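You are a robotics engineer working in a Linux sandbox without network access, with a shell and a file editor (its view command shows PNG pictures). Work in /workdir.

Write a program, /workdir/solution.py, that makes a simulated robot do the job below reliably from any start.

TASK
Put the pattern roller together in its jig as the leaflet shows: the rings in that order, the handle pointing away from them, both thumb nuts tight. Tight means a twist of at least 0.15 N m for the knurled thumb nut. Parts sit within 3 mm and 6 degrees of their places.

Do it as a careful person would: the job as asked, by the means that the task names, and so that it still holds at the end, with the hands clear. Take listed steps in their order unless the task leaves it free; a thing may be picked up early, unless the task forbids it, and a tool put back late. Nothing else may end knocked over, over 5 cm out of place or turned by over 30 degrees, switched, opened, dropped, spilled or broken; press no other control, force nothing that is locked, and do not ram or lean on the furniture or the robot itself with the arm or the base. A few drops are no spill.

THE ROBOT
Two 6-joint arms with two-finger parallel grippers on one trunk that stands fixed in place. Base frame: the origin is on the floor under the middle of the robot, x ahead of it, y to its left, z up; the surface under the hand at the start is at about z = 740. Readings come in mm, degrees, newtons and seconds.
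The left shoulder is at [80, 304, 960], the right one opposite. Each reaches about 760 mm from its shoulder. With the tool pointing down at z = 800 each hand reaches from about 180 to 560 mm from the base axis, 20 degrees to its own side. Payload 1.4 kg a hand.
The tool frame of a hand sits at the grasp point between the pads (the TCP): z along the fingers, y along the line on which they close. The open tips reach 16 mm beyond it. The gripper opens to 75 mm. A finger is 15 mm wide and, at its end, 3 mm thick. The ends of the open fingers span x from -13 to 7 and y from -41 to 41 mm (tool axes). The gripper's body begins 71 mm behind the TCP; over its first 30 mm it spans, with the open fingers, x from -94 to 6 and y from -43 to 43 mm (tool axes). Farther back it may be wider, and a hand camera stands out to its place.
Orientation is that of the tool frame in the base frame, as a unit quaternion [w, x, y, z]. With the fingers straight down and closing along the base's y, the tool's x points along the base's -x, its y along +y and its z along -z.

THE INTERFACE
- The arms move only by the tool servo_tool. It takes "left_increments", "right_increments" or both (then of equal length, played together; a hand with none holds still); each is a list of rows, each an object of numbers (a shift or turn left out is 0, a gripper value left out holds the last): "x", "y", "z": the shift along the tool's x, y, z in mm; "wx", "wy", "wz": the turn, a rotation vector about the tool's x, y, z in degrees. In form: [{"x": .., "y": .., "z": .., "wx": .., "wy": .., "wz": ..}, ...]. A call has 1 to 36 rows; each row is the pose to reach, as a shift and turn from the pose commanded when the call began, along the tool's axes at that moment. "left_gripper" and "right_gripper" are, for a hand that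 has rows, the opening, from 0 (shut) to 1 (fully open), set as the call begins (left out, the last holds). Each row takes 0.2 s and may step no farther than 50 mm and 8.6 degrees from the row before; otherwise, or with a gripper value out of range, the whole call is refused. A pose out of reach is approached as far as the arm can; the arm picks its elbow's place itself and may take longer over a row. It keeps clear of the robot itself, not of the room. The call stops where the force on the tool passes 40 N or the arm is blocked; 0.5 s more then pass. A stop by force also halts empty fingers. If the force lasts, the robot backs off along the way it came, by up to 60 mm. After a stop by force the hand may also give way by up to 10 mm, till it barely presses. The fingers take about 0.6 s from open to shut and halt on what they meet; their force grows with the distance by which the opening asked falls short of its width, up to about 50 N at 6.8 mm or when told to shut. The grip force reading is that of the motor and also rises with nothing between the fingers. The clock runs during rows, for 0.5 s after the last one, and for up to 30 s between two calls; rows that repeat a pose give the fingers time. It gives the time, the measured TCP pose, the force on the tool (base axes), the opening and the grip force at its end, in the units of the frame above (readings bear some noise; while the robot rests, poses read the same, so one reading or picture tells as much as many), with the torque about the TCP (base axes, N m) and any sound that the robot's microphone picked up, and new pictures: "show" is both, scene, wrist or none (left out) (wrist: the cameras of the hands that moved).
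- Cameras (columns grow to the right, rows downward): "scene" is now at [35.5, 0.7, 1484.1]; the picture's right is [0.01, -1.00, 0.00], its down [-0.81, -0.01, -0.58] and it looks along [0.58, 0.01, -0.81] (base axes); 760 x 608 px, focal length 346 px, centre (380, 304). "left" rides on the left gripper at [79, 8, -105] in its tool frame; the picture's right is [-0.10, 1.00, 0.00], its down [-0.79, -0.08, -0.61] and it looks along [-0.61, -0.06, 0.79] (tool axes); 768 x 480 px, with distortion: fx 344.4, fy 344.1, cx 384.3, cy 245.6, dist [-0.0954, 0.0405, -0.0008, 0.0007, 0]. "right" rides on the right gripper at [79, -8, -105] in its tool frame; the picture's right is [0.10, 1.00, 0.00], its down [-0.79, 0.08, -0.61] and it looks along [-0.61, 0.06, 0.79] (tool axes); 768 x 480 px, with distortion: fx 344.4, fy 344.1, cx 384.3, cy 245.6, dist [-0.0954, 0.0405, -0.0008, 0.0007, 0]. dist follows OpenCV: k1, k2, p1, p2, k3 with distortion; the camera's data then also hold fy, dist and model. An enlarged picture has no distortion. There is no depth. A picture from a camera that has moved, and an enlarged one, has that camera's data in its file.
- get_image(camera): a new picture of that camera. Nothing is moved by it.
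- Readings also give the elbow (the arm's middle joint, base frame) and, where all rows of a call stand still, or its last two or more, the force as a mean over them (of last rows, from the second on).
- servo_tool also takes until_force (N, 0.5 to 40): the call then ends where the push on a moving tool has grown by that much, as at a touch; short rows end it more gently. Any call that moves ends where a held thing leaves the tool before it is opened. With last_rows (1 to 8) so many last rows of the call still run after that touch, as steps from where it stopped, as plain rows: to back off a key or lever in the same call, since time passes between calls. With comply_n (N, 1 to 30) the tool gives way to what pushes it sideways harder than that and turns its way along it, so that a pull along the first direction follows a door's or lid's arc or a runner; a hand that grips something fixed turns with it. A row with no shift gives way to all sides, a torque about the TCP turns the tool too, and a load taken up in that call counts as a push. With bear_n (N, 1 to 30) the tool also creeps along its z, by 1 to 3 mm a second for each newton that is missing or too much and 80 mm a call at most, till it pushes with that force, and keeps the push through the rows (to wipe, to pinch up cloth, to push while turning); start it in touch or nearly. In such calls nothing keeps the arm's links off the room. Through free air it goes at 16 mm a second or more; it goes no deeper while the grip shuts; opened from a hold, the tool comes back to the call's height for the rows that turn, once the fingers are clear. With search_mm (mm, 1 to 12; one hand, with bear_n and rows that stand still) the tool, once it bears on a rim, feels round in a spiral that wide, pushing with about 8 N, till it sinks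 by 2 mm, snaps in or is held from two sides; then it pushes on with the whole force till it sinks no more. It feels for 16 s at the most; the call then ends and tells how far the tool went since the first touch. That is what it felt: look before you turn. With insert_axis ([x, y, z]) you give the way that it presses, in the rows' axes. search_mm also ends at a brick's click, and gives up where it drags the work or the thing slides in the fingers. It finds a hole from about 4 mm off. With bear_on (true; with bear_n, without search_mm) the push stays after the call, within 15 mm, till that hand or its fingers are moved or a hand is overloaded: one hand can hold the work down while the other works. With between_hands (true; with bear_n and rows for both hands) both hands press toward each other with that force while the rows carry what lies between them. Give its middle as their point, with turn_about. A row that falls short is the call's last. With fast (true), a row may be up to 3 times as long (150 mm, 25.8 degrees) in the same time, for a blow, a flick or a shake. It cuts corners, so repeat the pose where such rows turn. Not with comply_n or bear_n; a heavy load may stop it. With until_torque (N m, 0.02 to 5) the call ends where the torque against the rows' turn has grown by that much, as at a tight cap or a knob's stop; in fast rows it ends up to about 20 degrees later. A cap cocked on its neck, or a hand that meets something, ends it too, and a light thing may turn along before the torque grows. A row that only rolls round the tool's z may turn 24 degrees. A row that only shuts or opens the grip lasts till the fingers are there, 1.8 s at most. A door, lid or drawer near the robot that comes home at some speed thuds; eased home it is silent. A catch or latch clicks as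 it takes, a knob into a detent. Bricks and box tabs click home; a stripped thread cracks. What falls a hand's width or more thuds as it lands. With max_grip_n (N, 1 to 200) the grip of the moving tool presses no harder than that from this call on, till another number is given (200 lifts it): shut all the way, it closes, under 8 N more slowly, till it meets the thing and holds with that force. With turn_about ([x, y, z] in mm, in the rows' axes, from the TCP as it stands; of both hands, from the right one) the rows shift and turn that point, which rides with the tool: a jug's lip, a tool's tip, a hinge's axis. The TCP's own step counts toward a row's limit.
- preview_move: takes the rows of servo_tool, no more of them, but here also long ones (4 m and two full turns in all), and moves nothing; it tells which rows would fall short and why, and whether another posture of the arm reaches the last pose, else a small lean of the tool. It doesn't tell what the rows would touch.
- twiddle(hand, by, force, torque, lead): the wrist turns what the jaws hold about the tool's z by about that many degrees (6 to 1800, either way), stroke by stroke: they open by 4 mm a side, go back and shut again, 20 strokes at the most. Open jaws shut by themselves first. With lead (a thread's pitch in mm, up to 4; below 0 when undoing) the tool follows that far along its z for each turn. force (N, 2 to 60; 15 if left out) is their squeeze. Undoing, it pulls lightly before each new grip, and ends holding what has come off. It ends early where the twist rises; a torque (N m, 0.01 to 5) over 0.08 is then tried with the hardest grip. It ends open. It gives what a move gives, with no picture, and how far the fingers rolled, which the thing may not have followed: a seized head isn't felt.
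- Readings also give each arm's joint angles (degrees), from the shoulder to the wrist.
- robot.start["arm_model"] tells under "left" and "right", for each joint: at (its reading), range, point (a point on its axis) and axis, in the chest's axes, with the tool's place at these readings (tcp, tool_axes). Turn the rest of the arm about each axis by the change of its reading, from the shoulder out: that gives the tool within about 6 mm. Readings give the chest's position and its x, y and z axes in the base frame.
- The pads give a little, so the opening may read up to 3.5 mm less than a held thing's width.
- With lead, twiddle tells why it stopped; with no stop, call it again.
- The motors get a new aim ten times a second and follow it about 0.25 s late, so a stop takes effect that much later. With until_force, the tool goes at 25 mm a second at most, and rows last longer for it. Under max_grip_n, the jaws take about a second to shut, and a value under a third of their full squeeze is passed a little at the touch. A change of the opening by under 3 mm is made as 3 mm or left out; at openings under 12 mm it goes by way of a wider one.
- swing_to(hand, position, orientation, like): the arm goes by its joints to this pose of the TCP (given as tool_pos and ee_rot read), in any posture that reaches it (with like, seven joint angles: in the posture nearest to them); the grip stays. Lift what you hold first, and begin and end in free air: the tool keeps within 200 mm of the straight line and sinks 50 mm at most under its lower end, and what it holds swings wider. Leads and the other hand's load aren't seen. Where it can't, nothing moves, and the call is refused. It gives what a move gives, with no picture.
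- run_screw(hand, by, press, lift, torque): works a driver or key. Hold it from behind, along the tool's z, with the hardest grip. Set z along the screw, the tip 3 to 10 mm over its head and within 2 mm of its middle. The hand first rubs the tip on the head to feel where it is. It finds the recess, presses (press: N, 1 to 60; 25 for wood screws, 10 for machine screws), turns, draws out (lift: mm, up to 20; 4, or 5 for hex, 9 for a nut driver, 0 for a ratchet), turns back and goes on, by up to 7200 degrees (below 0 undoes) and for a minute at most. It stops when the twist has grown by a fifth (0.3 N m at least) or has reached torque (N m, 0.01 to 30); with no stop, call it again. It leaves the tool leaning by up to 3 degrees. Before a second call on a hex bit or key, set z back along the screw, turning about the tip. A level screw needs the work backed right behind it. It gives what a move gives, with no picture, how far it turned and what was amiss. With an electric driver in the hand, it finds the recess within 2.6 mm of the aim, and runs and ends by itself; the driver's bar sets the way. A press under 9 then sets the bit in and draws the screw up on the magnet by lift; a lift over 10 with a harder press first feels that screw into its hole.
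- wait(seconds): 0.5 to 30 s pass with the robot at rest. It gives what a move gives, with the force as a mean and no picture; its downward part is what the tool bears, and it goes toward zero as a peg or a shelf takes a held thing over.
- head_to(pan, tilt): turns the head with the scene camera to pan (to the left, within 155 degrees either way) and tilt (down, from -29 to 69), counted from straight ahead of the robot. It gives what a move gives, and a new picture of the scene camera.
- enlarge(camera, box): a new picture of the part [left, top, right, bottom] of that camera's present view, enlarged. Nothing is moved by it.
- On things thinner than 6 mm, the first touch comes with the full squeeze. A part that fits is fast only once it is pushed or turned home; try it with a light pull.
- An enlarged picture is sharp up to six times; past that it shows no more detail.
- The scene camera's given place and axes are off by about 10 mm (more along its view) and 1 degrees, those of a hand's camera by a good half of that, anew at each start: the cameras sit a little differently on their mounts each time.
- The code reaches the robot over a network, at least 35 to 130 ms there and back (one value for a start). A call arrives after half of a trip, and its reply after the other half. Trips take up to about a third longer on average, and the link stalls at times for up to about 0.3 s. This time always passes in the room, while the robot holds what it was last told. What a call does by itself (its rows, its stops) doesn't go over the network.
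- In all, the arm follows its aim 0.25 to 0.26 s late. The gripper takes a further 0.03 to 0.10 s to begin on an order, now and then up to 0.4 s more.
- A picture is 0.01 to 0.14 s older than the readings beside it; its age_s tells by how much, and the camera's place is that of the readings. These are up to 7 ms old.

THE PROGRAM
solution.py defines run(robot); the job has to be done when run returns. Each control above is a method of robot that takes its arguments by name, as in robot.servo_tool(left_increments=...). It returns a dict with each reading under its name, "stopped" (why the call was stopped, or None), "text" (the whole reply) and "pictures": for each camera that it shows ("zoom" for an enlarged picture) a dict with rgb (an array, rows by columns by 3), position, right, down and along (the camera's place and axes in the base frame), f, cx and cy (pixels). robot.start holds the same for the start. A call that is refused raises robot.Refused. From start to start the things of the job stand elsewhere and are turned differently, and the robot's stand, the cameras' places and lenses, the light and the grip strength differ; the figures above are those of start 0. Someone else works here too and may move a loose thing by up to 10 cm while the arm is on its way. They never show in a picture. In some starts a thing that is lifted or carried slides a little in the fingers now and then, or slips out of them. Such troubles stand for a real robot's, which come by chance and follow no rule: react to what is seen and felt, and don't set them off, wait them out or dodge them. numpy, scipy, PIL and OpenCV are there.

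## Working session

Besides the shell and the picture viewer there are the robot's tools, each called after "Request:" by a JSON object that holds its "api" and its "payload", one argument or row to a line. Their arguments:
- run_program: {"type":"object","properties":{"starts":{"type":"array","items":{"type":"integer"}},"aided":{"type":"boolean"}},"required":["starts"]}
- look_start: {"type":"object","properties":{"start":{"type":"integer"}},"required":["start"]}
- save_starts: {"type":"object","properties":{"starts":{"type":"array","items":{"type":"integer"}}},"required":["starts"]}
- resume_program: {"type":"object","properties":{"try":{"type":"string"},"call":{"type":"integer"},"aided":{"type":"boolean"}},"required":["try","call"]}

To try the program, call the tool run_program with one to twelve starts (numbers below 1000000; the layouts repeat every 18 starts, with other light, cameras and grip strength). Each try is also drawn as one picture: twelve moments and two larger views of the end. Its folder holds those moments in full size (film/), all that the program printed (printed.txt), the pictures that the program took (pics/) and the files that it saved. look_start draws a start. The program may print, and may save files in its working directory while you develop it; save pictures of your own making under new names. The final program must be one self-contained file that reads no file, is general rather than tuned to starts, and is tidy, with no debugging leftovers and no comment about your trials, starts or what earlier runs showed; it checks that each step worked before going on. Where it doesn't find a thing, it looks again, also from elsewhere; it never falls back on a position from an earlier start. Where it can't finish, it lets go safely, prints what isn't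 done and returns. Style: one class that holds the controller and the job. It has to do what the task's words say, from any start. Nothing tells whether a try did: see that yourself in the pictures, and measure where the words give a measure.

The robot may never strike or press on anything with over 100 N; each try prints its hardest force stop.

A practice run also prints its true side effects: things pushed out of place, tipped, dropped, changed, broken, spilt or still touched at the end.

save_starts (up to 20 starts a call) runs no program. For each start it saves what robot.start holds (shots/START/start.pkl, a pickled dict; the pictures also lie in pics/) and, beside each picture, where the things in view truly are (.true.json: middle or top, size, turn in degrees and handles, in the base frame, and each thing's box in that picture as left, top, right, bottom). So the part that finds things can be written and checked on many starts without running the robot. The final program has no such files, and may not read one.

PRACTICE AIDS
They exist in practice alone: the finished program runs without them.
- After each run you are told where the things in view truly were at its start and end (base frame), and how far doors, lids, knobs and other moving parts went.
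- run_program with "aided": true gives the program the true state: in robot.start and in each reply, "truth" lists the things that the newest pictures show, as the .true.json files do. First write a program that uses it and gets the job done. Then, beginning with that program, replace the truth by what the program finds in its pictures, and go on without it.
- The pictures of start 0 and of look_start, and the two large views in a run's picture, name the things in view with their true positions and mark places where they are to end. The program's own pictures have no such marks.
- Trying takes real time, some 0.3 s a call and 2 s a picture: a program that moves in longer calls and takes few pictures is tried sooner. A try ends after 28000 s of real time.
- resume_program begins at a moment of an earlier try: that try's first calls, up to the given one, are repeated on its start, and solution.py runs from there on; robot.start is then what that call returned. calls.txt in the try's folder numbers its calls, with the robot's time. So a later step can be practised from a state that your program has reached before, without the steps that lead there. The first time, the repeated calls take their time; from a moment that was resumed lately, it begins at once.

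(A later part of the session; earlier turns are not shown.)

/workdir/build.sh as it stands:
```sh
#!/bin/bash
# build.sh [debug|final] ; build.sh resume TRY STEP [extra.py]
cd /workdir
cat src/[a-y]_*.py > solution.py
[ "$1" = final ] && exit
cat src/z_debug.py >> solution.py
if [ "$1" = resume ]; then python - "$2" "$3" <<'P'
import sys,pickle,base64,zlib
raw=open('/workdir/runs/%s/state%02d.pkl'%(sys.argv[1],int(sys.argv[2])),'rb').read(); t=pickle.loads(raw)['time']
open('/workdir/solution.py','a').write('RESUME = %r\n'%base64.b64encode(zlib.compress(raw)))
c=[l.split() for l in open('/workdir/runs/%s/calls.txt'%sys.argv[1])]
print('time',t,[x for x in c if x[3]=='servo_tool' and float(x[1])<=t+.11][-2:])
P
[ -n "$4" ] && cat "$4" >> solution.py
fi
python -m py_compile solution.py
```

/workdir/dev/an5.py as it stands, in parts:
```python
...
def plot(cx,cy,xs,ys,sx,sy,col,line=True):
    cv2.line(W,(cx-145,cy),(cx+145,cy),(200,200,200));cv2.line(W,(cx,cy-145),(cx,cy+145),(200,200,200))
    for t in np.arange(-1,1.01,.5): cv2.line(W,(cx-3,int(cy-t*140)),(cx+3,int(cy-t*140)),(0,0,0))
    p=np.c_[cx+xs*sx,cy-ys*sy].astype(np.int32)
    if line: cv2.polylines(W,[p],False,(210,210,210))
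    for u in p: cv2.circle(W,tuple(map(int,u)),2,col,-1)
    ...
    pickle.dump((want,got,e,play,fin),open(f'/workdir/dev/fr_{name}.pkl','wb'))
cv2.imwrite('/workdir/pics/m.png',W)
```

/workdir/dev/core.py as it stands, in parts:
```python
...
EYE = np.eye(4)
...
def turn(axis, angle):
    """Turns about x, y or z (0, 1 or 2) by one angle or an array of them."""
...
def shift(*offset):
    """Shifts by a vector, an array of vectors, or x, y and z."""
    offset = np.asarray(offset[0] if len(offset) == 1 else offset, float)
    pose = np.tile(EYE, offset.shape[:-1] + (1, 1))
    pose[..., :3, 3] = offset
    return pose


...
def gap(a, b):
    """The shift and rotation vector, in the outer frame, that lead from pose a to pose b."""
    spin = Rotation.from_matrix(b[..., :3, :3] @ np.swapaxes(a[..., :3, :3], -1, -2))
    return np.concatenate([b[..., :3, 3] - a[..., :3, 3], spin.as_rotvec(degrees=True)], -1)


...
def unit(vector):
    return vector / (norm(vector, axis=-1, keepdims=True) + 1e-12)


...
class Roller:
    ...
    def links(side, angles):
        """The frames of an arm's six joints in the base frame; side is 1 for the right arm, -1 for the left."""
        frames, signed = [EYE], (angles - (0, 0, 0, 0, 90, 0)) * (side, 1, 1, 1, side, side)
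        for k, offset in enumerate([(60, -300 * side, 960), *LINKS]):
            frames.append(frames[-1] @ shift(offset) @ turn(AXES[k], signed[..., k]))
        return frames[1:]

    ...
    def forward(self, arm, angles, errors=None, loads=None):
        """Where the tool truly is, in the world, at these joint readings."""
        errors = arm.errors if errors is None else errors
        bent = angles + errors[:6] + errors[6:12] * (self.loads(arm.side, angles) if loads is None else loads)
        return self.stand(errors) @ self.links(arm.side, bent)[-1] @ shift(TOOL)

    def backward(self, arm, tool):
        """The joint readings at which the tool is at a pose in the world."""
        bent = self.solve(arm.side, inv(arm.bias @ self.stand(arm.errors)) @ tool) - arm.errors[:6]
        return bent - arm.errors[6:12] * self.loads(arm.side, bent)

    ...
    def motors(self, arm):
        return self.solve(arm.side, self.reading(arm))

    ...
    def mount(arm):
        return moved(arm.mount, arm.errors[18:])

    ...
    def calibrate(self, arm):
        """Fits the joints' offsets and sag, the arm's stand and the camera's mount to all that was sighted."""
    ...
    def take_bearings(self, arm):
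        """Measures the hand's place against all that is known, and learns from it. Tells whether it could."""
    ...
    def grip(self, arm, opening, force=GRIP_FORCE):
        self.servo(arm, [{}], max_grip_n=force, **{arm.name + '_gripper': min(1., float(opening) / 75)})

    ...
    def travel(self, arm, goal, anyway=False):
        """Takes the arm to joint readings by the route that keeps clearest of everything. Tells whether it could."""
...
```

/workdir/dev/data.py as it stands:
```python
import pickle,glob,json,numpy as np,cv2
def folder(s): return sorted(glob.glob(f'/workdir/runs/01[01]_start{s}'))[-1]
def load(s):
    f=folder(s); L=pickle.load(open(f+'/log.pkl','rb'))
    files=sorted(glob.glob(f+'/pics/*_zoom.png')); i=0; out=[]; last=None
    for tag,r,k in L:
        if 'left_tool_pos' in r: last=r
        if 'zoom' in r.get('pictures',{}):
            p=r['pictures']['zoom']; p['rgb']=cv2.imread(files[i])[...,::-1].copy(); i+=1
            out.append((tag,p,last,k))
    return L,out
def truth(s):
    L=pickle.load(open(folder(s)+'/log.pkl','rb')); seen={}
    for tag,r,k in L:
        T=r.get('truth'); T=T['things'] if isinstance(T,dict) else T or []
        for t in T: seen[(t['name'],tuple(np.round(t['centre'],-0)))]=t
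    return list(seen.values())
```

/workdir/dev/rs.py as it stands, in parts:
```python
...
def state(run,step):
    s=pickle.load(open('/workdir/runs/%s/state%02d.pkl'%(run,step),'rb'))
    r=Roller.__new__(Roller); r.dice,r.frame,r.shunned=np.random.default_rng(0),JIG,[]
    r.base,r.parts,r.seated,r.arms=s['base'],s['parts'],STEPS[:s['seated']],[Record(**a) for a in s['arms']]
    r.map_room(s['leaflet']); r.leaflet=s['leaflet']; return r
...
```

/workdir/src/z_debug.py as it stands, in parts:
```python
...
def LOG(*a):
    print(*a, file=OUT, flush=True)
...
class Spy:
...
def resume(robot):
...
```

Request:
{"api": "resume_program", "payload": {
  "try": "runs/020_start5",
  "call": 31
}}

```text
start 5: the program crashed; ended at 72 s after 9 calls; force stops 0; side effects: none; picture: runs/022_start5/film.png
truly, at the start (base frame, mm): white bush middle [307.0, 98.0, 756.0], turned -147.0 degrees; teal pattern ring middle [520.0, 287.0, 760.0], turned -128.0 degrees; yellow pattern ring middle [463.0, 127.0, 760.0], turned 38.0 degrees; pink pattern ring middle [477.0, 198.0, 760.0], turned 76.0 degrees; pink pattern ring middle [241.0, 139.0, 760.0], turned -16.0 degrees; teal pattern ring middle [282.0, 356.0, 760.0], turned -131.0 degrees; yellow pattern ring middle [277.0, 226.0, 760.0], turned -40.0 degrees; white bush middle [362.0, 28.0, 756.0], turned 169.0 degrees; black sleeve middle [264.0, -154.0, 774.0], turned -9.0 degrees; black sleeve middle [450.0, -327.0, 774.0], turned 103.0 degrees; wooden handle middle [410.0, -181.0, 764.0], turned -93.0 degrees; side plate middle [350.0, -180.0, 761.0], turned -87.0 degrees; knurled thumb nut middle [476.0, -11.0, 759.0], turned -126.0 degrees; knurled thumb nut middle [481.0, -69.0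, 759.0], turned -68.0 degrees; roller frame middle [420.0, 40.0, 823.0], turned -90.0 degrees; roller project board middle [385.0, 20.0, 753.0], turned -90.0 degrees
truly, at the end (base frame, mm): white bush middle [307.0, 98.0, 756.0], turned -147.0 degrees; teal pattern ring middle [520.0, 287.0, 760.0], turned -128.0 degrees; yellow pattern ring middle [463.0, 127.0, 760.0], turned 38.0 degrees; pink pattern ring middle [477.0, 198.0, 760.0], turned 76.0 degrees; pink pattern ring middle [241.0, 139.0, 760.0], turned -16.0 degrees; teal pattern ring middle [282.0, 356.0, 760.0], turned -131.0 degrees; yellow pattern ring middle [277.0, 226.0, 760.0], turned -40.0 degrees; white bush middle [362.0, 28.0, 756.0], turned 169.0 degrees; black sleeve middle [264.0, -154.0, 774.0], turned -9.0 degrees; black sleeve middle [450.0, -327.0, 774.0], turned 103.0 degrees; wooden handle middle [410.0, -181.0, 764.0], turned -93.0 degrees; side plate middle [350.0, -180.0, 761.0], turned -87.0 degrees; knurled thumb nut middle [476.0, -11.0, 759.0], turned -126.0 degrees; knurled thumb nut middle [481.0, -69.0, 759.0], turned -68.0 degrees; roller frame middle [420.0, 40.0, 823.0], turned -90.0 degrees; roller project board middle [385.0, 20.0, 753.0], turned -90.0 degrees
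Traceback (most recent call last):
  File "solution.py", line 1700, in run
    if not self.go_to(arm, T, T): continue
           ~~~~~~~~~~^^^^^^^^^^^
  File "solution.py", line 1610, in outer
    r = inner(self, *a, **k)
  File "solution.py", line 1127, in go_to
    self.reach(arm, tool, 3.)
    ~~~~~~~~~~^^^^^^^^^^^^^^^
  File "solution.py", line 1610, in outer
    r = inner(self, *a, **k)
  File "solution.py", line 1089, in reach
    raise RuntimeError(f"the {arm.name} hand can't get to its place")
RuntimeError: the left hand can't get to its place
```

```bash
cd /workdir && grep -v travel runs/022_start5/out.txt | sed 's/  */ /g' | cut -c1-260
```

```text
 68.7 take_bearings: left True off [-0.2 -0.5 1.2 -0.1 -0.1 -0.2] bias [-0.2 -0.5 1.2 -0.1 -0.1 -0.2] [92]
 q [50.2 47.2 62.3 52.1 93.9 31.3] read [50.2 47.1 0. 62.4 52.1 93.8 31.3] chest [-0.1, 0.1, 960.0] [1. 0. 0. 0. 1. 0. 0. 0. 1.] elbow [197.0, 136.0, 1140.1] F [3.5, -4.1, 0.7]
 71.8 !! reach: the left hand can't get to its place []
 71.8 !! go_to: the left hand can't get to its place []
```

```bash
cd /workdir && cat > dev/x7.py <<'E'
def run(robot):
    self = resume(Spy(robot)); arm = self.arms[0]; self.calibrate = lambda arm: None
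    self.grip(arm, 40)
    for x, y, z, h, l in [(0,-100,110,-20,15),(30,-100,110,-20,10),(60,-100,110,-20,10),(90,-100,110,-20,25),(90,-100,110,-20,15),(60,-100,110,-20,10),(0,-100,110,-20,15),(130,250,90,0,0),(160,250,90,0,-10),(130,250,90,0,0)]:
        T = shift(x, y, z) @ turn(2, h) @ turn(1, 180 - l); arm.bias = EYE
        q = self.backward(arm, T)
        if not self.travel(arm, q): continue
        self.take_bearings(arm)
        LOG('   aim', q, 'q', self.motors(arm), 'read', np.array(self.state['left_joint angles']), 'chest', self.state['chest position'], np.array(self.state['chest axes']).ravel(), 'elbow', self.state['left_elbow'], 'F', self.state['left_wrist_force'])
    LOG(self.state['text'])
E
./build.sh resume 020_start5 0 dev/x7.py
```

```text
time 61.4 [['29', '57.6', 's', 'servo_tool'], ['31', '61.4', 's', 'servo_tool']]
```

Request:
{"api": "resume_program", "payload": {
  "try": "runs/020_start5",
  "call": 31
}}

```text
start 5: the program ran to its end; ended at 91 s after 31 calls; force stops 0; side effects: none; picture: runs/023_start5/film.png
truly, at the start (base frame, mm): white bush middle [307.0, 98.0, 756.0], turned -147.0 degrees; teal pattern ring middle [520.0, 287.0, 760.0], turned -128.0 degrees; yellow pattern ring middle [463.0, 127.0, 760.0], turned 38.0 degrees; pink pattern ring middle [477.0, 198.0, 760.0], turned 76.0 degrees; pink pattern ring middle [241.0, 139.0, 760.0], turned -16.0 degrees; teal pattern ring middle [282.0, 356.0, 760.0], turned -131.0 degrees; yellow pattern ring middle [277.0, 226.0, 760.0], turned -40.0 degrees; white bush middle [362.0, 28.0, 756.0], turned 169.0 degrees; black sleeve middle [264.0, -154.0, 774.0], turned -9.0 degrees; black sleeve middle [450.0, -327.0, 774.0], turned 103.0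 degrees; wooden handle middle [410.0, -181.0, 764.0], turned -93.0 degrees; side plate middle [350.0, -180.0, 761.0], turned -87.0 degrees; knurled thumb nut middle [476.0, -11.0, 759.0], turned -126.0 degrees; knurled thumb nut middle [481.0, -69.0, 759.0], turned -68.0 degrees; roller frame middle [420.0, 40.0, 823.0], turned -90.0 degrees; roller project board middle [385.0, 20.0, 753.0], turned -90.0 degrees
truly, at the end (base frame, mm): white bush middle [307.0, 98.0, 756.0], turned -147.0 degrees; teal pattern ring middle [520.0, 287.0, 760.0], turned -128.0 degrees; yellow pattern ring middle [463.0, 127.0, 760.0], turned 38.0 degrees; pink pattern ring middle [477.0, 198.0, 760.0], turned 76.0 degrees; pink pattern ring middle [241.0, 139.0, 760.0], turned -16.0 degrees; teal pattern ring middle [282.0, 356.0, 760.0], turned -131.0 degrees; yellow pattern ring middle [277.0, 226.0, 760.0], turned -40.0 degrees; white bush middle [362.0, 28.0, 756.0], turned 169.0 degrees; black sleeve middle [264.0, -154.0, 774.0], turned -9.0 degrees; black sleeve middle [450.0, -327.0, 774.0], turned 103.0 degrees; wooden handle middle [410.0, -181.0, 764.0], turned -93.0 degrees; side plate middle [350.0, -180.0, 761.0], turned -87.0 degrees; knurled thumb nut middle [476.0, -11.0, 759.0], turned -126.0 degrees; knurled thumb nut middle [481.0, -69.0, 759.0], turned -68.0 degrees; roller frame middle [420.0, 40.0, 823.0], turned -90.0 degrees; roller leaflet middle [695.0, 82.0, 873.0], turned -88.0 degrees
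```

```bash
cd /workdir && grep -v travel runs/023_start5/out.txt | sed 's/  */ /g' | cut -c1-260
```

```text
 68.7 take_bearings: left True off [-0.5 -0.6 1. -0.1 -0.1 -0.2] bias [-0.5 -0.6 1. -0.1 -0.1 -0.2] [92]
 aim [49.9 47.5 61.7 52.2 93.9 31. ] q [50.3 47.2 62.1 52.3 94. 31.2] read [50.3 47.2 0. 62.2 52.3 94. 31.3] chest [-0.1, 0.1, 960.0] [1. 0. 0. 0. 1. 0. 0. 0. 1.] elbow [197.0, 135.0, 1139.1] F [4.4, -5.1, 0.8]
 70.4 take_bearings: left True off [-7.4 6.1 3.1 -0.1 0.1 0.5] bias [-7.4 6.1 3.1 -0.1 0.1 0.5] [42 91]
 aim [46.4 61.4 35.8 68.3 90.9 28. ] q [46.2 60.1 37.8 66.9 91.1 27.8] read [46.2 60. 0. 38. 66.8 91.1 27.9] chest [-0.1, 0.1, 960.0] [1. 0. 0. 0. 1. 0. 0. 0. 1.] elbow [232.0, 120.7, 1091.9] F [-4.9, 4.9, -0.9]
 72.5 take_bearings: left True off [-16.1 10.1 2.3 -0.2 0.3 0.3] bias [-16.1 10.1 2.3 -0.2 0.3 0.3] [27 48 89]
 aim [44.1 73.4 12.6 79.4 90.5 25.7] q [43.9 71.2 17.1 77.3 90.4 25.9] read [43.9 71.7 0. 16.1 77.9 90.3 25.9] chest [-0.1, 0.1, 960.0] [1. 0. 0. 0. 1. 0. 0. 0. 1.] elbow [255.0, 112.0, 1042.9] F [-2.3, 1.2, 0.6]
 75.4 take_bearings: left True off [-3.3 2.1 2.2 -0.3 0. 0.1] bias [-3.3 2.1 2.2 -0.3 0. 0.1] [86]
 aim [43.8 54.5 50.4 46.2 96.6 23.8] q [43.8 55.2 49.5 46.7 96.2 23.8] read [43.8 55.2 0. 49.5 46.8 96.2 23.9] chest [-0.1, 0.1, 960.0] [1. 0. 0. 0. 1. 0. 0. 0. 1.] elbow [231.2, 136.1, 1111.1] F [5.5, -6.0, 1.0]
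 77.1 take_bearings: left True off [-17.2 8.6 2.9 -0.2 0.3 0.2] bias [-17.2 8.6 2.9 -0.2 0.3 0.2] [23 86]
 aim [42.5 73.5 12.6 74.4 92.2 23.8] q [42.2 70.5 18.5 71.2 92.3 23.5] read [42.3 70.7 0. 18.2 71.4 92.3 23.5] chest [-0.1, 0.1, 960.0] [1. 0. 0. 0. 1. 0. 0. 0. 1.] elbow [259.1, 119.0, 1047.1] F [-3.7, 2.5, 0.4]
 79.2 take_bearings: left True off [-18.3 7.7 2.7 -0.1 0.4 -0.1] bias [-18.3 7.7 2.7 -0.1 0.4 -0.1] [29 42 90]
 aim [44.1 73.4 12.6 79.4 90.5 25.7] q [44.5 71.3 17.4 76.9 90.9 26.1] read [44.5 70.7 0. 18.6 76.3 90.9 26. ] chest [-0.1, 0.1, 960.0] [1. 0. 0. 0. 1. 0. 0. 0. 1.] elbow [252.1, 111.2, 1046.8] F [-0.3, 0.1, 0.7]
 81.9 take_bearings: left True off [-0.5 -0.5 1. -0.1 -0. -0.1] bias [-0.5 -0.5 1. -0.1 -0. -0.1] [92]
 aim [49.9 47.5 61.7 52.2 93.9 31. ] q [50. 47.9 60.5 53.3 93.5 30.9] read [50. 48. 0. 60.5 53.4 93.4 30.9] chest [-0.1, 0.1, 960.0] [1. 0. 0. 0. 1. 0. 0. 0. 1.] elbow [199.2, 134.0, 1137.0] F [2.9, -4.3, 1.3]
 86.7 take_bearings: left True off [-3.7 2.7 1.8 0. 0.2 0.4] bias [-3.7 2.7 1.8 0. 0.2 0.4] [89]
 aim [ 2. 52.7 58.4 63.9 86.5 3.9] q [ 1.6 52.8 58.8 63.3 86.3 3.7] read [ 1.6 52.7 0. 59.1 63.2 86.3 3.7] chest [-0.1, 0.1, 960.0] [1. 0. 0. 0. 1. 0. 0. 0. 1.] elbow [290.0, 294.0, 1120.0] F [-5.9, 0.1, -0.1]
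 88.4 take_bearings: left True off [-15.6 4.4 1.4 -0.1 0.6 0.2] bias [-15.6 4.4 1.4 -0.1 0.6 0.2] [24 87]
 aim [ 1.7 78. 12.7 94.5 86. 3.5] q [ 1.7 71.2 25.9 81.2 86.4 3.6] read [ 1.7 71.2 0. 25.7 81.3 86.4 3.6] chest [-0.1, 0.1, 960.0] [1. 0. 0. 0. 1. 0. 0. 0. 1.] elbow [330.0, 292.2, 1045.1] F [-6.5, -0.1, -2.4]
 90.6 take_bearings: left True off [-4.9 1.5 1. 0. 0.1 0.2] bias [-4.9 1.5 1. 0. 0.1 0.2] [93]
 aim [ 2. 52.7 58.4 63.9 86.5 3.9] q [ 2.1 53.9 55.4 72.2 86.3 3.6] read [ 2.1 53.8 0. 55.5 72.1 86.3 3.7] chest [-0.1, 0.1, 960.0] [1. 0. 0. 0. 1. 0. 0. 0. 1.] elbow [293.0, 292.2, 1115.8] F [4.8, 0.4, 0.0]
time_s: 90.6
left_tool_pos: [493.5, 270.7, 853.0]
left_ee_rot: [-0.014, -0.014, 0.999, -0.032]
left_wrist_force: [4.8, 0.4, 0.0]
left_ft_torque: [0.01, 0.0, -0.04]
left_gripper_width: 40.0
left_grip_force: 0.0
left_joint angles: [2.1, 53.8, 0.0, 55.5, 72.1, 86.3, 3.7]
left_elbow: [293.0, 292.2, 1115.8]
right_tool_pos: [228.6, -451.3, 1020.3]
right_ee_rot: [0.003, 0.003, 1.0, -0.001]
right_wrist_force: [0.4, 0.5, -0.3]
right_ft_torque: [-0.03, 0.0, 0.03]
right_gripper_width: 75.1
right_grip_force: 0.0
right_joint angles: [-35.5, -2.1, 0.0, 97.4, 84.4, 89.9, -35.1]
right_elbow: [68.0, -306.2, 1224.0]
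left joints allow a turn about the tool's z of: [120.0, -110.0]
chest position: [-0.1, 0.1, 960.0]
chest axes: [[1.0, 0.0, 0.0], [0.0, 1.0, 0.0], [0.0, 0.0, 1.0]]
head pan, tilt: [0.0, 54.9]
```

Request:
{"api": "run_program", "payload": {
  "starts": [5,27,19,21,25]
}}

```text
start 5: the program ran to its end; ended at 192 s after 124 calls; force stops 0; side effects: none; picture: runs/024_start5/film.png
truly, at the start (base frame, mm): white bush middle [307.0, 98.0, 756.0], turned -147.0 degrees; teal pattern ring middle [520.0, 287.0, 760.0], turned -128.0 degrees; yellow pattern ring middle [463.0, 127.0, 760.0], turned 38.0 degrees; pink pattern ring middle [477.0, 198.0, 760.0], turned 76.0 degrees; pink pattern ring middle [241.0, 139.0, 760.0], turned -16.0 degrees; teal pattern ring middle [282.0, 356.0, 760.0], turned -131.0 degrees; yellow pattern ring middle [277.0, 226.0, 760.0], turned -40.0 degrees; white bush middle [362.0, 28.0, 756.0], turned 169.0 degrees; black sleeve middle [264.0, -154.0, 774.0], turned -9.0 degrees; black sleeve middle [450.0, -327.0, 774.0], turned 103.0 degrees; wooden handle middle [410.0, -181.0, 764.0], turned -93.0 degrees; side plate middle [350.0, -180.0, 761.0], turned -87.0 degrees; knurled thumb nut middle [476.0, -11.0, 759.0], turned -126.0 degrees; knurled thumb nut middle [481.0, -69.0, 759.0], turned -68.0 degrees; roller frame middle [420.0, 40.0, 823.0], turned -90.0 degrees; roller project board middle [385.0, 20.0, 753.0], turned -90.0 degrees
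truly, at the end (base frame, mm): white bush middle [307.0, 98.0, 756.0], turned -147.0 degrees; teal pattern ring middle [520.0, 287.0, 760.0], turned -128.0 degrees; yellow pattern ring middle [463.0, 127.0, 760.0], turned 38.0 degrees; pink pattern ring middle [477.0, 198.0, 760.0], turned 76.0 degrees; pink pattern ring middle [241.0, 139.0, 760.0], turned -16.0 degrees; teal pattern ring middle [282.0, 356.0, 760.0], turned -131.0 degrees; yellow pattern ring middle [277.0, 226.0, 760.0], turned -40.0 degrees; white bush middle [362.0, 28.0, 756.0], turned 169.0 degrees; black sleeve middle [264.0, -154.0, 774.0], turned -9.0 degrees; black sleeve middle [450.0, -327.0, 774.0], turned 103.0 degrees; wooden handle middle [397.0, -277.0, 764.0], turned -92.0 degrees; side plate middle [350.0, -180.0, 761.0], turned -87.0 degrees; knurled thumb nut middle [476.0, -11.0, 759.0], turned -126.0 degrees; knurled thumb nut middle [481.0, -69.0, 759.0], turned -69.0 degrees; teal t-shirt middle [579.0, -496.0, 772.0], its own corners (two of the hem, then the upper outer ends) [[491.0, -504.0, 742.0], [564.0, -491.0, 741.0], [624.0, -594.0, 741.0], [520.0, -420.0, 741.0]], the middle of its top edge [666.0, -519.0, 742.0], 21% lying open

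start 27: the program ran to its end; ended at 211 s after 145 calls; force stops 0; side effects: none; picture: runs/024_start27/film.png
truly, at the start (base frame, mm): white bush middle [559.0, 215.0, 756.0], turned 131.0 degrees; teal pattern ring middle [507.0, 436.0, 760.0], turned -73.0 degrees; yellow pattern ring middle [511.0, 149.0, 760.0], turned -90.0 degrees; pink pattern ring middle [577.0, 277.0, 760.0], turned 85.0 degrees; pink pattern ring middle [619.0, 207.0, 760.0], turned -128.0 degrees; teal pattern ring middle [420.0, 431.0, 760.0], turned 139.0 degrees; yellow pattern ring middle [439.0, 283.0, 760.0], turned 53.0 degrees; white bush middle [622.0, 77.0, 756.0], turned 31.0 degrees; black sleeve middle [438.0, -138.0, 774.0], turned -144.0 degrees; black sleeve middle [429.0, -90.0, 774.0], turned -49.0 degrees; wooden handle middle [358.0, -119.0, 752.0], turned -92.0 degrees; side plate middle [500.0, -130.0, 761.0], turned -87.0 degrees; knurled thumb nut middle [562.0, -67.0, 759.0], turned 77.0 degrees; knurled thumb nut middle [663.0, -61.0, 759.0], turned -117.0 degrees; roller frame middle [570.0, 90.0, 823.0], turned -90.0 degrees; roller project board middle [535.0, 70.0, 753.0], turned -90.0 degrees
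truly, at the end (base frame, mm): white bush middle [559.0, 215.0, 756.0], turned 131.0 degrees; teal pattern ring middle [507.0, 436.0, 760.0], turned -73.0 degrees; yellow pattern ring middle [511.0, 149.0, 760.0], turned -90.0 degrees; pink pattern ring middle [577.0, 277.0, 760.0], turned 85.0 degrees; pink pattern ring middle [619.0, 207.0, 760.0], turned -128.0 degrees; teal pattern ring middle [420.0, 431.0, 760.0], turned 139.0 degrees; yellow pattern ring middle [439.0, 283.0, 760.0], turned 53.0 degrees; white bush middle [622.0, 77.0, 756.0], turned 31.0 degrees; black sleeve middle [438.0, -138.0, 774.0], turned -144.0 degrees; black sleeve middle [429.0, -90.0, 774.0], turned -49.0 degrees; wooden handle middle [358.0, -119.0, 752.0], turned -92.0 degrees; side plate middle [500.0, -130.0, 761.0], turned -87.0 degrees; knurled thumb nut middle [562.0, -67.0, 759.0], turned 77.0 degrees; knurled thumb nut middle [663.0, -61.0, 759.0], turned -117.0 degrees

start 19: the program ran to its end; ended at 196 s after 136 calls; force stops 0; side effects: none; picture: runs/024_start19/film.png
truly, at the start (base frame, mm): white bush middle [469.0, 100.0, 756.0], turned 20.0 degrees; teal pattern ring middle [326.0, 278.0, 756.0], turned -107.0 degrees; yellow pattern ring middle [354.0, 24.0, 760.0], turned -10.0 degrees; pink pattern ring middle [460.0, 241.0, 760.0], turned -61.0 degrees; pink pattern ring middle [612.0, 118.0, 760.0], turned -93.0 degrees; teal pattern ring middle [568.0, 367.0, 760.0], turned 51.0 degrees; yellow pattern ring middle [316.0, 187.0, 754.0], turned 7.0 degrees; white bush middle [390.0, -115.0, 756.0], turned 57.0 degrees; black sleeve middle [326.0, -147.0, 762.0], turned 111.0 degrees; black sleeve middle [447.0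, -270.0, 774.0], turned 129.0 degrees; wooden handle middle [565.0, -306.0, 764.0], turned -147.0 degrees; side plate middle [450.0, -180.0, 761.0], turned -87.0 degrees; knurled thumb nut middle [667.0, -219.0, 747.0], turned 11.0 degrees; knurled thumb nut middle [447.0, 35.0, 759.0], turned 80.0 degrees; roller frame middle [520.0, 40.0, 823.0], turned -90.0 degrees; roller project board middle [485.0, 20.0, 753.0], turned -90.0 degrees
truly, at the end (base frame, mm): white bush middle [469.0, 100.0, 756.0], turned 20.0 degrees; teal pattern ring middle [326.0, 278.0, 756.0], turned -107.0 degrees; yellow pattern ring middle [354.0, 24.0, 760.0], turned -10.0 degrees; pink pattern ring middle [460.0, 241.0, 760.0], turned -61.0 degrees; pink pattern ring middle [612.0, 118.0, 760.0], turned -93.0 degrees; teal pattern ring middle [568.0, 367.0, 760.0], turned 51.0 degrees; yellow pattern ring middle [316.0, 187.0, 754.0], turned 7.0 degrees; white bush middle [390.0, -115.0, 756.0], turned 57.0 degrees; black sleeve middle [326.0, -147.0, 762.0], turned 111.0 degrees; black sleeve middle [447.0, -270.0, 774.0], turned 129.0 degrees; wooden handle middle [565.0, -306.0, 764.0], turned -147.0 degrees; side plate middle [450.0, -180.0, 761.0], turned -87.0 degrees; knurled thumb nut middle [667.0, -219.0, 747.0], turned 11.0 degrees; knurled thumb nut middle [447.0, 35.0, 759.0], turned 80.0 degrees

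start 21: the program ran to its end; ended at 197 s after 127 calls; force stops 0; side effects: none; picture: runs/024_start21/film.png
truly, at the start (base frame, mm): white bush middle [441.0, 29.0, 756.0], turned -76.0 degrees; teal pattern ring middle [254.0, 181.0, 760.0], turned 116.0 degrees; yellow pattern ring middle [495.0, 71.0, 760.0], turned -155.0 degrees; pink pattern ring middle [408.0, 127.0, 760.0], turned -95.0 degrees; pink pattern ring middle [341.0, 11.0, 760.0], turned 104.0 degrees; teal pattern ring middle [528.0, 217.0, 760.0], turned -21.0 degrees; yellow pattern ring middle [216.0, 91.0, 754.0], turned -34.0 degrees; white bush middle [463.0, -57.0, 756.0], turned 107.0 degrees; black sleeve middle [454.0, -304.0, 774.0], turned -49.0 degrees; black sleeve middle [451.0, -345.0, 774.0], turned 144.0 degrees; wooden handle middle [491.0, -420.0, 764.0], turned 33.0 degrees; side plate middle [350.0, -280.0, 761.0], turned -87.0 degrees; knurled thumb nut middle [527.0, -184.0, 759.0], turned -56.0 degrees; knurled thumb nut middle [342.0, -202.0, 759.0], turned -132.0 degrees; roller frame middle [420.0, -60.0, 823.0], turned -90.0 degrees; roller project board middle [385.0, -80.0, 753.0], turned -90.0 degrees
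truly, at the end (base frame, mm): white bush middle [441.0, 29.0, 756.0], turned -76.0 degrees; teal pattern ring middle [254.0, 181.0, 760.0], turned 116.0 degrees; yellow pattern ring middle [495.0, 71.0, 760.0], turned -155.0 degrees; pink pattern ring middle [408.0, 127.0, 760.0], turned -95.0 degrees; pink pattern ring middle [341.0, 11.0, 760.0], turned 104.0 degrees; teal pattern ring middle [528.0, 217.0, 760.0], turned -21.0 degrees; yellow pattern ring middle [216.0, 91.0, 754.0], turned -34.0 degrees; white bush middle [463.0, -57.0, 756.0], turned 107.0 degrees; black sleeve middle [454.0, -304.0, 774.0], turned -49.0 degrees; black sleeve middle [451.0, -345.0, 774.0], turned 144.0 degrees; wooden handle middle [491.0, -420.0, 764.0], turned 33.0 degrees; side plate middle [350.0, -280.0, 761.0], turned -87.0 degrees; knurled thumb nut middle [527.0, -184.0, 759.0], turned -56.0 degrees; knurled thumb nut middle [342.0, -202.0, 759.0], turned -132.0 degrees; spotted cloth middle [582.0, 421.0, 755.0], its own corners [[718.0, 491.0, 741.0], [503.0, 501.0, 741.0], [455.0, 343.0, 741.0], [698.0, 353.0, 742.0]], 38% lying open

start 25: the program ran to its end; ended at 193 s after 140 calls; force stops 0; side effects: none; picture: runs/024_start25/film.png
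truly, at the start (base frame, mm): white bush middle [336.0, 51.0, 756.0], turned -164.0 degrees; teal pattern ring middle [477.0, 314.0, 760.0], turned -19.0 degrees; yellow pattern ring middle [604.0, 58.0, 760.0], turned 163.0 degrees; pink pattern ring middle [546.0, 125.0, 760.0], turned 77.0 degrees; pink pattern ring middle [450.0, 110.0, 760.0], turned -90.0 degrees; teal pattern ring middle [555.0, 323.0, 760.0], turned -73.0 degrees; yellow pattern ring middle [376.0, 153.0, 760.0], turned -82.0 degrees; white bush middle [535.0, -108.0, 756.0], turned 166.0 degrees; black sleeve middle [402.0, -290.0, 774.0], turned -67.0 degrees; black sleeve middle [597.0, -328.0, 774.0], turned 93.0 degrees; wooden handle middle [572.0, -204.0, 764.0], turned 5.0 degrees; side plate middle [450.0, -230.0, 761.0], turned -87.0 degrees; knurled thumb nut middle [369.0, -33.0, 759.0], turned -77.0 degrees; knurled thumb nut middle [584.0, -126.0, 759.0], turned -39.0 degrees
truly, at the end (base frame, mm): white bush middle [336.0, 51.0, 756.0], turned -164.0 degrees; teal pattern ring middle [477.0, 314.0, 760.0], turned -19.0 degrees; yellow pattern ring middle [604.0, 58.0, 760.0], turned 163.0 degrees; pink pattern ring middle [546.0, 125.0, 760.0], turned 77.0 degrees; pink pattern ring middle [450.0, 110.0, 760.0], turned -90.0 degrees; teal pattern ring middle [555.0, 323.0, 760.0], turned -73.0 degrees; yellow pattern ring middle [376.0, 153.0, 760.0], turned -82.0 degrees; white bush middle [535.0, -108.0, 756.0], turned 166.0 degrees; black sleeve middle [402.0, -290.0, 774.0], turned -67.0 degrees; black sleeve middle [597.0, -328.0, 774.0], turned 93.0 degrees; wooden handle middle [572.0, -204.0, 764.0], turned 5.0 degrees; side plate middle [450.0, -230.0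, 761.0], turned -87.0 degrees; knurled thumb nut middle [369.0, -33.0, 759.0], turned -77.0 degrees; knurled thumb nut middle [584.0, -126.0, 759.0], turned -39.0 degrees
```

```bash
cd /workdir && awk 'NR%3==0' /tmp/mem.txt | head -30 | paste -sd';'; for d in runs/024_*; do echo $d; grep -A1 take_bearings $d/out.txt | grep -B1 "  q " | grep -v "^--" | paste - - | sed 's/  */ /g' | awk -F'[][]' '{print $2" | "$(NF-1)}' | awk 'NR%3==0' ; done
```

```text
03:43:36 350 0.02;03:44:06 1615 0.98;03:44:36 1271 1.05;03:45:06 1266 1.24;03:45:36 1257 1.37;03:46:06 1266 1.40;03:46:36 1271 1.43;03:47:06 1263 1.08;03:47:36 775 1.33;03:48:06 370 0.86
runs/024_start19
 1.4 -1. -0.9 -0.4 -0.4 0.2 |  42. 42.7 67. 79.5 95.7 -42.7
 0.5 -1.3 -0.5 -0. -0.1 -0.1 | 24. 48.7 50.9 74.2 87.7 4. 
-0.4 -0.5 0.2 0. 0. -0.1 | 45.7 55.6 57.5 68.2 98.1 92.3
 0.8 -2.2 -1.9 -0.3 -0.5 -0.1 |  39.8 62.3 51.3 79.8 94.7 -29.6
-0.2 0.3 -0.2 -0.2 0. 0.1 |  32.7 45.3 57.2 60.3 72.4 -55.6
-0. 0.7 -0.9 -0.1 0.1 0.2 | 57.6 47.6 57.7 55.5 93.7 12.7
-2.3 -0.2 0.2 -0.1 0.2 -0.2 |  0.5 53.7 53.6 51.3 73.7 -44.7
-5.7 3.1 -1. -0. 0. 0.4 | 22.8 60.9 39.8 80.1 82.8 50.9
-16.3 9.5 -3.5 -0.2 0.8 0.9 |  19.1 69.5 27.9 72.8 60.1 -81.3
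runs/024_start21
 1.1 0.2 -0.3 -0.1 0.2 0.2 |  24. 41.8 56.3 73.6 83.1 -33.7
 0.3 -0.2 1.1 -0.1 -0.1 -0.  |  59.9 46.7 59.2 69.5 113.5 78.2
-0.6 -0. 1.2 -0.1 0. -0.2 | 54.1 56.9 58.7 64.3 77. 94.7
-0.2 -1.9 0.1 0.1 0.1 -0.1 |  33.1 59.4 37. 77.8 74.8 -63.8
-0.4 0. -0. 0.1 0. 0.2 |  8.6 39.9 78.9 55.5 75.1 -77.5
 1.8 -0.3 0.4 0.1 -0.1 0.2 | 58.1 46.9 67.7 62.1 92.4 85.3
 0.4 0.6 -0.2 0.2 -0.1 0.1 |  21.8 55. 60.5 69. 92.9 -23.4
-2. -1.4 -2. -0.1 -0. 0.3 |  29.8 60.9 32.8 77.9 75. 109.9
runs/024_start25
 1.9 1.1 -0. 0.1 -0.1 0.1 | 46.5 41.5 80.1 46.2 91.1 13. 
 1.3 0.9 0.4 0. -0.2 0.1 | 36.2 49.6 46.8 69.1 97.8 33.2
 1.1 0.1 0.5 -0.1 0.1 0.2 |  25.9 53.9 48.5 79.6 89.7 -28.7
 2.1 1.5 0.1 0.1 -0. 0.2 | 43.7 60.2 45.3 72.9 90.5 59.7
 0.5 0.6 1.1 -0. 0. 0.2 |  -0.8 64.7 32.9 72.3 76.7 -52.9
 0.5 -0.9 -0.1 -0.1 -0.1 -0.1 |  22.1 40.9 57.5 75.1 77.1 110. 
 0.7 -1.7 0.5 -0. -0.1 -0.2 |  9.6 50.9 51.9 71.6 77.4 -72.8
 0.3 0.6 -0.5 -0.2 -0.1 0.1 | 49.7 56.5 57.2 57.8 93.4 15.8
 1.9 -2.9 0.6 -0. -0.1 -0.4 | 18.4 64.3 34.6 74.8 92.6 9.4
 0.8 -0.1 0.2 0.1 -0. -0.2 |  18. 66.8 33.8 81.4 98.4 -65.4
runs/024_start27
-0.2 1.8 0.7 0.1 0.1 0.4 |  -6. 39.8 68.4 59.4 83.5 -22.5
-1.5 -0.1 1.2 0.2 0.1 -0.1 |  32.7 52.8 56.8 66.6 100.3 50.9
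1.1 1.5 0.4 0.3 0.1 0.  |  7.9 56.3 60.1 76.9 82.7 47.9
 6.8 1.4 -4.7 -0.1 0.6 0.3 |  -2.4 63.3 40.4 80. 97.9 -96.5
 7.1 0.9 -4. 0.2 0.6 0.1 |  41.5 68.7 30.5 70.3 106.3 47.3
 1.3 1.8 0.5 0.1 -0.1 -0.2 |  13.6 38.7 71.8 80. 101. -37.4
 1.7 0.9 1.5 0.1 -0.1 0.1 |  44.1 43.6 80.4 45.7 81.9 -30.8
 0.6 0.8 1.1 0. -0. 0.3 |  46.3 51.2 60.3 61.8 102.6 77.6
 2.3 0.5 2. 0.3 -0.1 -0.1 |  25.7 59.1 52.5 75.3 97. -35.9
 1.6 -3. 2. 0. -0.1 -0.2 | 26.5 62.5 33.9 66.6 92. 18.3
runs/024_start5
-2.7 0.2 1. 0.2 -0. -0.1 |  20.5 42.5 62.2 64.6 60.2 -75.6
 0.5 0.9 0.6 0.2 -0.2 -0.  |  63.7 47.6 64.4 68.9 116.4 102.5
-14.2 4.2 -0.1 0.2 0.7 0.2 |  7.1 58.9 37.8 77.9 86. -86.2
-8.5 7.2 3.1 -0.1 0.3 0.4 |  50. 63.8 34.4 71.1 70.4 108.9
-2.1 2.3 0.8 0.1 0.1 0.4 |  17. 38.5 91. 45.3 71.5 -64.5
 0.9 0.9 -0.9 0.1 -0. -0.1 |  18.9 42. 55.5 63.8 73.1 -35.5
 1. -0.4 0.3 -0.1 -0.2 -0.  | 55.5 49.7 52.7 81. 85.3 88.9
-1.2 0.6 -0.1 -0.2 -0.1 0.1 |  52.8 55.9 54.8 66.5 85.3 -32.6
```

```bash
cd /workdir && cat > dev/t25.py <<'E'
from lab import *
import pickle
import matplotlib; matplotlib.use('Agg'); import matplotlib.pyplot as plt
TRUE={5:(385,20),27:(535,70),19:(485,20),21:(385,-80),25:(485,-30)}
fig,ax=plt.subplots(2,5,figsize=(17,7))
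for c,s in enumerate(TRUE):
    d=pickle.load(open('/workdir/runs/024_start%d/far.pkl'%s,'rb'))
    r=Roller.__new__(Roller); r.base=shift(-TRUE[s][0],-TRUE[s][1],-752)
    for k,a in enumerate(d['arms']):
        a=Record(**a); S=a.sights; a.sights=[x for x in S if x[0][2]>56]; a.errors[12:18]=0; r.calibrate(a)
        print(s,a.name,len(S),len(a.sights),a.errors[:6].round(1),a.errors[6:12].round(2),a.errors[12:18].round(1))
        R=[]
        for q,cam,w in S:
            g=gap(r.forward(a,q)@r.mount(a),cam); F=r.links(a.side,q); u=unit(F[3][:3,3]-F[1][:3,3]); t=F[0][:3,1]
            R.append([q[2],g[:3]@u,g[:3]@np.cross(u,t),g[:3]@t,q[0],q[1]])
        R=np.array(R); ax[k,c].scatter(R[:,0],R[:,1],c=R[:,4],cmap='jet',vmin=-10,vmax=70); ax[k,c].plot(R[:,0],R[:,2],'kx',R[:,0],R[:,3],'g+'); ax[k,c].set_xlim(15,100); ax[k,c].grid(); ax[k,c].set_title('%d %s'%(s,a.name))
plt.tight_layout(); plt.savefig('/workdir/pics/m.png',dpi=90)
E
cd dev && python t25.py
```

```text
Traceback (most recent call last):
  File "/workdir/dev/t25.py", line 3, in <module>
    import matplotlib; matplotlib.use('Agg'); import matplotlib.pyplot as plt
    ^^^^^^^^^^^^^^^^^
ModuleNotFoundError: No module named 'matplotlib'
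```

View /workdir/pics/m.png

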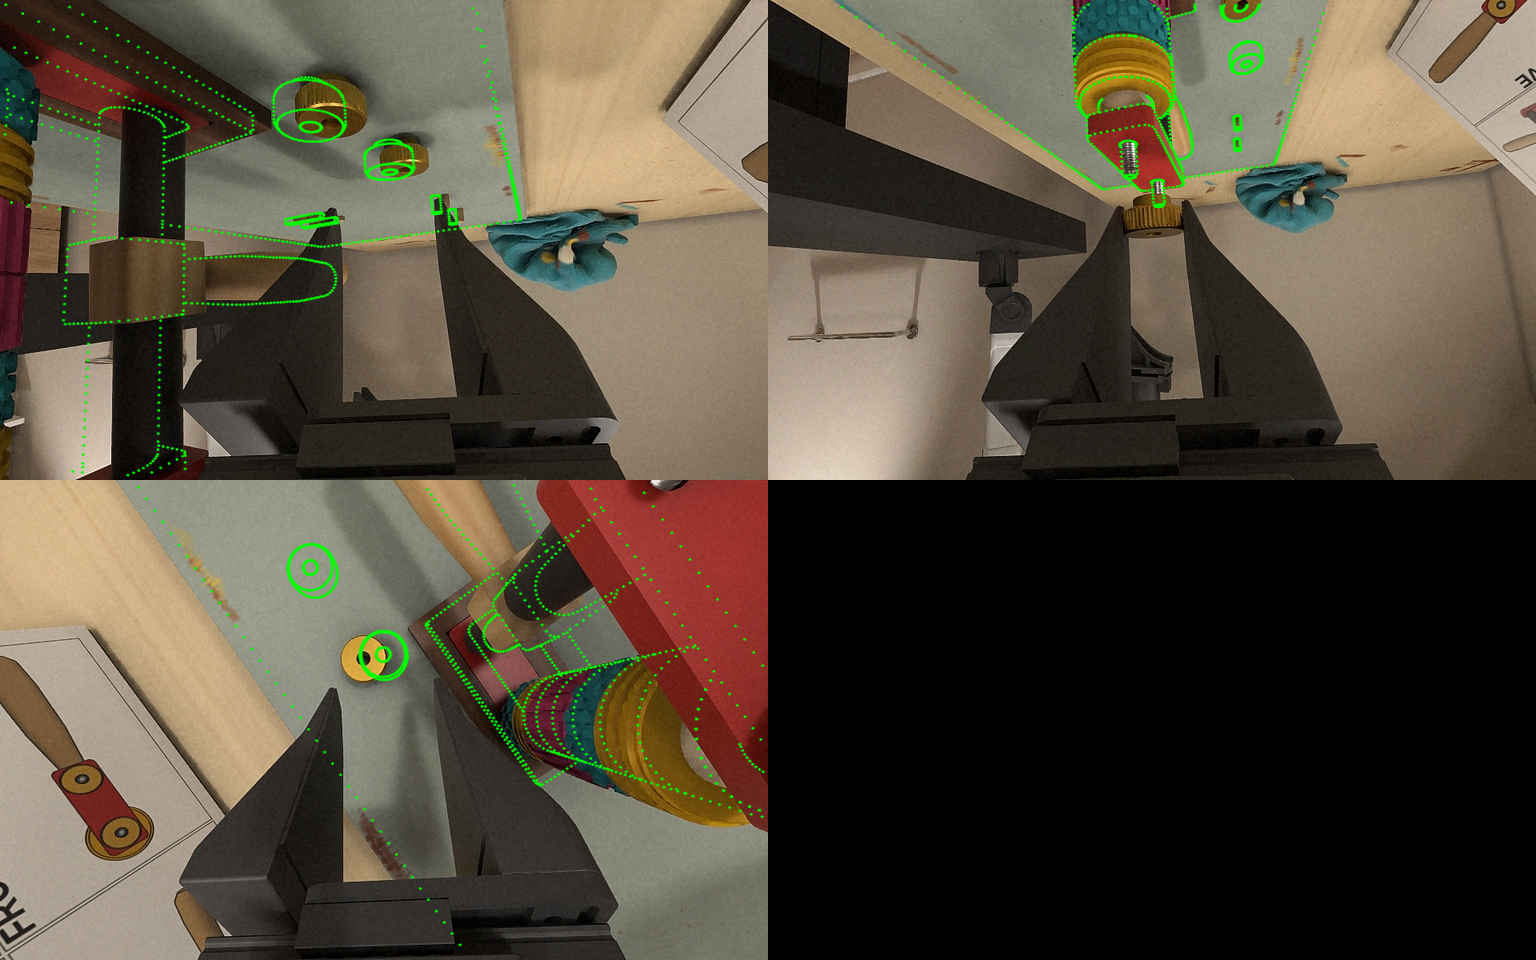

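```bash
cd /workdir && cat > dev/t25.py <<'E'
from lab import *
import pickle
np.set_printoptions(precision=1)
TRUE={5:(385,20),27:(535,70),19:(485,20),21:(385,-80),25:(485,-30)}
for c,s in enumerate(TRUE):
    d=pickle.load(open('/workdir/runs/024_start%d/far.pkl'%s,'rb'))
    r=Roller.__new__(Roller); r.base=shift(-TRUE[s][0],-TRUE[s][1],-752)
    for k,a in enumerate(d['arms']):
        a=Record(**a); S=a.sights; a.sights=[x for x in S if x[0][2]>56]; a.errors[12:18]=0; r.calibrate(a)
        print(s,a.name,len(S),len(a.sights),a.errors[:6],'stand',a.errors[12:18])
        R=[]
        for q,cam,w in S:
            g=gap(r.forward(a,q)@r.mount(a),cam); F=r.links(a.side,q); u=unit(F[3][:3,3]-F[1][:3,3]); t=F[0][:3,1]
            R.append([q[2],g[:3]@u,g[:3]@np.cross(u,t),g[:3]@t,q[0],q[1],q[3],q[4],*g[:3]])
        R=np.array(R); R=R[np.argsort(R[:,0])]
        if abs(R[:,1]).max()>4:
            for x in R[R[:,0]<60]: print('    q3 %3.0f along %5.1f perp %5.1f tang %5.1f  q1 %3.0f q2 %3.0f q4 %3.0f q5 %3.0f xyz %5.1f %5.1f %5.1f'%tuple(x))
E
cd dev && python t25.py
```

```text
5 left 18 9 [ 0.1 -0.1 -0.2  4.8  3.3 -0.8] stand [18.2 -8.6 -2.5  0.2 -0.6 -0.9]
    q3  29 along -12.1 perp   5.5 tang  -4.0  q1  42 q2  65 q4  80 q5  85 xyz -12.5   5.9   1.6
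    q3  31 along  -5.7 perp   4.1 tang  -5.7  q1  60 q2  57 q4  77 q5 108 xyz  -8.4   3.1   1.5
    q3  34 along  -8.1 perp   4.9 tang  -1.0  q1  50 q2  64 q4  71 q5  70 xyz  -6.6   6.4   2.5
    q3  38 along -12.8 perp   2.8 tang   2.7  q1   7 q2  59 q4  78 q5  86 xyz -12.6   4.3  -1.6
    q3  42 along  -5.2 perp   3.1 tang   0.2  q1  44 q2  54 q4  81 q5  69 xyz  -4.2   4.3   0.9
    q3  42 along  -7.0 perp   3.6 tang   0.4  q1  36 q2  54 q4  74 q5  98 xyz  -6.2   4.9   0.7
    q3  43 along  -3.8 perp   1.7 tang  -2.9  q1  60 q2  60 q4  72 q5  93 xyz  -4.6   2.1   0.6
    q3  48 along  -9.1 perp   0.9 tang  -0.7  q1  15 q2  60 q4  75 q5  97 xyz  -9.0   1.6  -1.1
    q3  49 along  -5.0 perp   2.6 tang   1.8  q1  11 q2  43 q4  78 q5  75 xyz  -5.1   2.8  -0.3
5 right 15 9 [ 0.   0.7 -0.4 -3.1 -0.3  0.2] stand [-8.7 -1.3  9.   0.2 -1.5 -0.1]
27 left 20 11 [-0.1  0.8 -1.1 -3.6 -1.8 -2.5] stand [-14.8   4.    6.4   0.2  -0.9   0.6]
    q3  30 along   5.1 perp  -4.9 tang   6.0  q1  41 q2  69 q4  70 q5 106 xyz   8.6   0.5  -3.6
    q3  31 along   9.2 perp  -9.3 tang   4.2  q1  -0 q2  68 q4  69 q5  71 xyz  11.0   4.2  -7.0
    q3  34 along   7.3 perp  -8.6 tang   1.6  q1 -11 q2  69 q4  76 q5  54 xyz   8.3   3.2  -7.0
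    q3  40 along   6.4 perp  -8.0 tang   1.0  q1  -2 q2  63 q4  80 q5  98 xyz   8.0   1.3  -6.2
    q3  44 along   5.6 perp  -5.1 tang   1.7  q1   6 q2  63 q4  57 q5  87 xyz   6.7   1.0  -3.8
    q3  45 along   7.0 perp  -4.6 tang   4.7  q1   9 q2  62 q4  83 q5  80 xyz   8.4   3.4  -2.9
    q3  47 along   2.1 perp  -1.5 tang   0.8  q1  30 q2  54 q4  75 q5  94 xyz   2.6  -0.5  -0.7
    q3  54 along   1.6 perp  -2.5 tang   2.3  q1  -0 q2  50 q4  79 q5  59 xyz   2.4   2.3  -1.8
    q3  55 along   1.1 perp  -0.9 tang   1.2  q1  20 q2  49 q4  80 q5  92 xyz   1.7   0.6  -0.5
    q3  57 along  -0.0 perp   0.7 tang  -0.8  q1  33 q2  53 q4  67 q5 100 xyz  -0.6  -0.6   0.6
27 right 19 10 [ 0.1  0.7 -0.4  1.6  0.6 -7.7] stand [ 8.2  7.1  7.7 -0.1 -1.2  0.3]
19 left 16 9 [ 0.2 -0.1  0.1 -0.7  2.5  0.1] stand [-4.2 -7.7  2.9 -0.2 -0.3 -0.4]
19 right 21 10 [-0.1  0.5  0.   3.7 -0.   3.2] stand [18.4 -1.   6.6  0.1 -1.2  0.4]
    q3  26 along  -9.5 perp  -0.2 tang  12.1  q1  25 q2  71 q4  76 q5  89 xyz -13.5   7.0  -2.3
    q3  26 along -11.1 perp  -1.3 tang  13.2  q1  21 q2  71 q4  58 q5  71 xyz -14.6   8.6  -3.6
    q3  28 along -10.8 perp  -1.6 tang  14.2  q1  19 q2  69 q4  73 q5  60 xyz -14.2  10.1  -4.1
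    q3  29 along  -9.4 perp  -1.2 tang  11.0  q1  14 q2  69 q4  82 q5 102 xyz -11.2   8.7  -3.5
    q3  36 along  -1.8 perp  -0.4 tang   3.0  q1  41 q2  62 q4  79 q5  91 xyz  -3.2   1.2  -0.9
    q3  37 along  -0.6 perp   0.6 tang   0.0  q1  54 q2  66 q4  79 q5 108 xyz  -0.4  -0.6   0.5
    q3  40 along  -5.2 perp   0.3 tang   5.0  q1  23 q2  61 q4  80 q5  83 xyz  -6.6   2.6  -1.2
    q3  45 along  -0.3 perp   0.3 tang  -0.6  q1  31 q2  46 q4  73 q5  89 xyz   0.0  -0.7   0.1
    q3  53 along   0.8 perp  -0.6 tang   0.6  q1  46 q2  59 q4  81 q5  95 xyz   0.1   1.1  -0.4
    q3  54 along  -3.1 perp   1.0 tang  -0.2  q1   1 q2  54 q4  51 q5  74 xyz  -3.2  -0.2   0.1
    q3  55 along   0.2 perp  -0.0 tang  -0.9  q1  51 q2  52 q4  78 q5 112 xyz   0.8  -0.4   0.0
    q3  57 along   0.1 perp  -0.1 tang   0.6  q1  33 q2  45 q4  60 q5  72 xyz  -0.2   0.5  -0.0
    q3  58 along   0.5 perp  -0.2 tang   0.6  q1  58 q2  48 q4  56 q5  94 xyz  -0.2   0.8  -0.0
21 left 16 10 [ 0.1  0.7  0.2 -1.6  0.4 -0.5] stand [-2.  -1.4  8.5 -0.1 -1.1 -0.1]
21 right 18 12 [-0.1  0.6 -0.1  2.5 -0.5 -0. ] stand [14.1 -2.3  3.9 -0.2 -1.3  0.2]
25 left 19 9 [0.  0.5 0.3 0.2 0.8 0.6] stand [ 4.5 -2.6  8.3 -0.1 -1.1 -0.2]
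25 right 19 10 [-0.2  1.1 -0.2  0.8 -2.   1.2] stand [ 9.3 -5.3 10.5  0.1 -1.5 -0.2]
```

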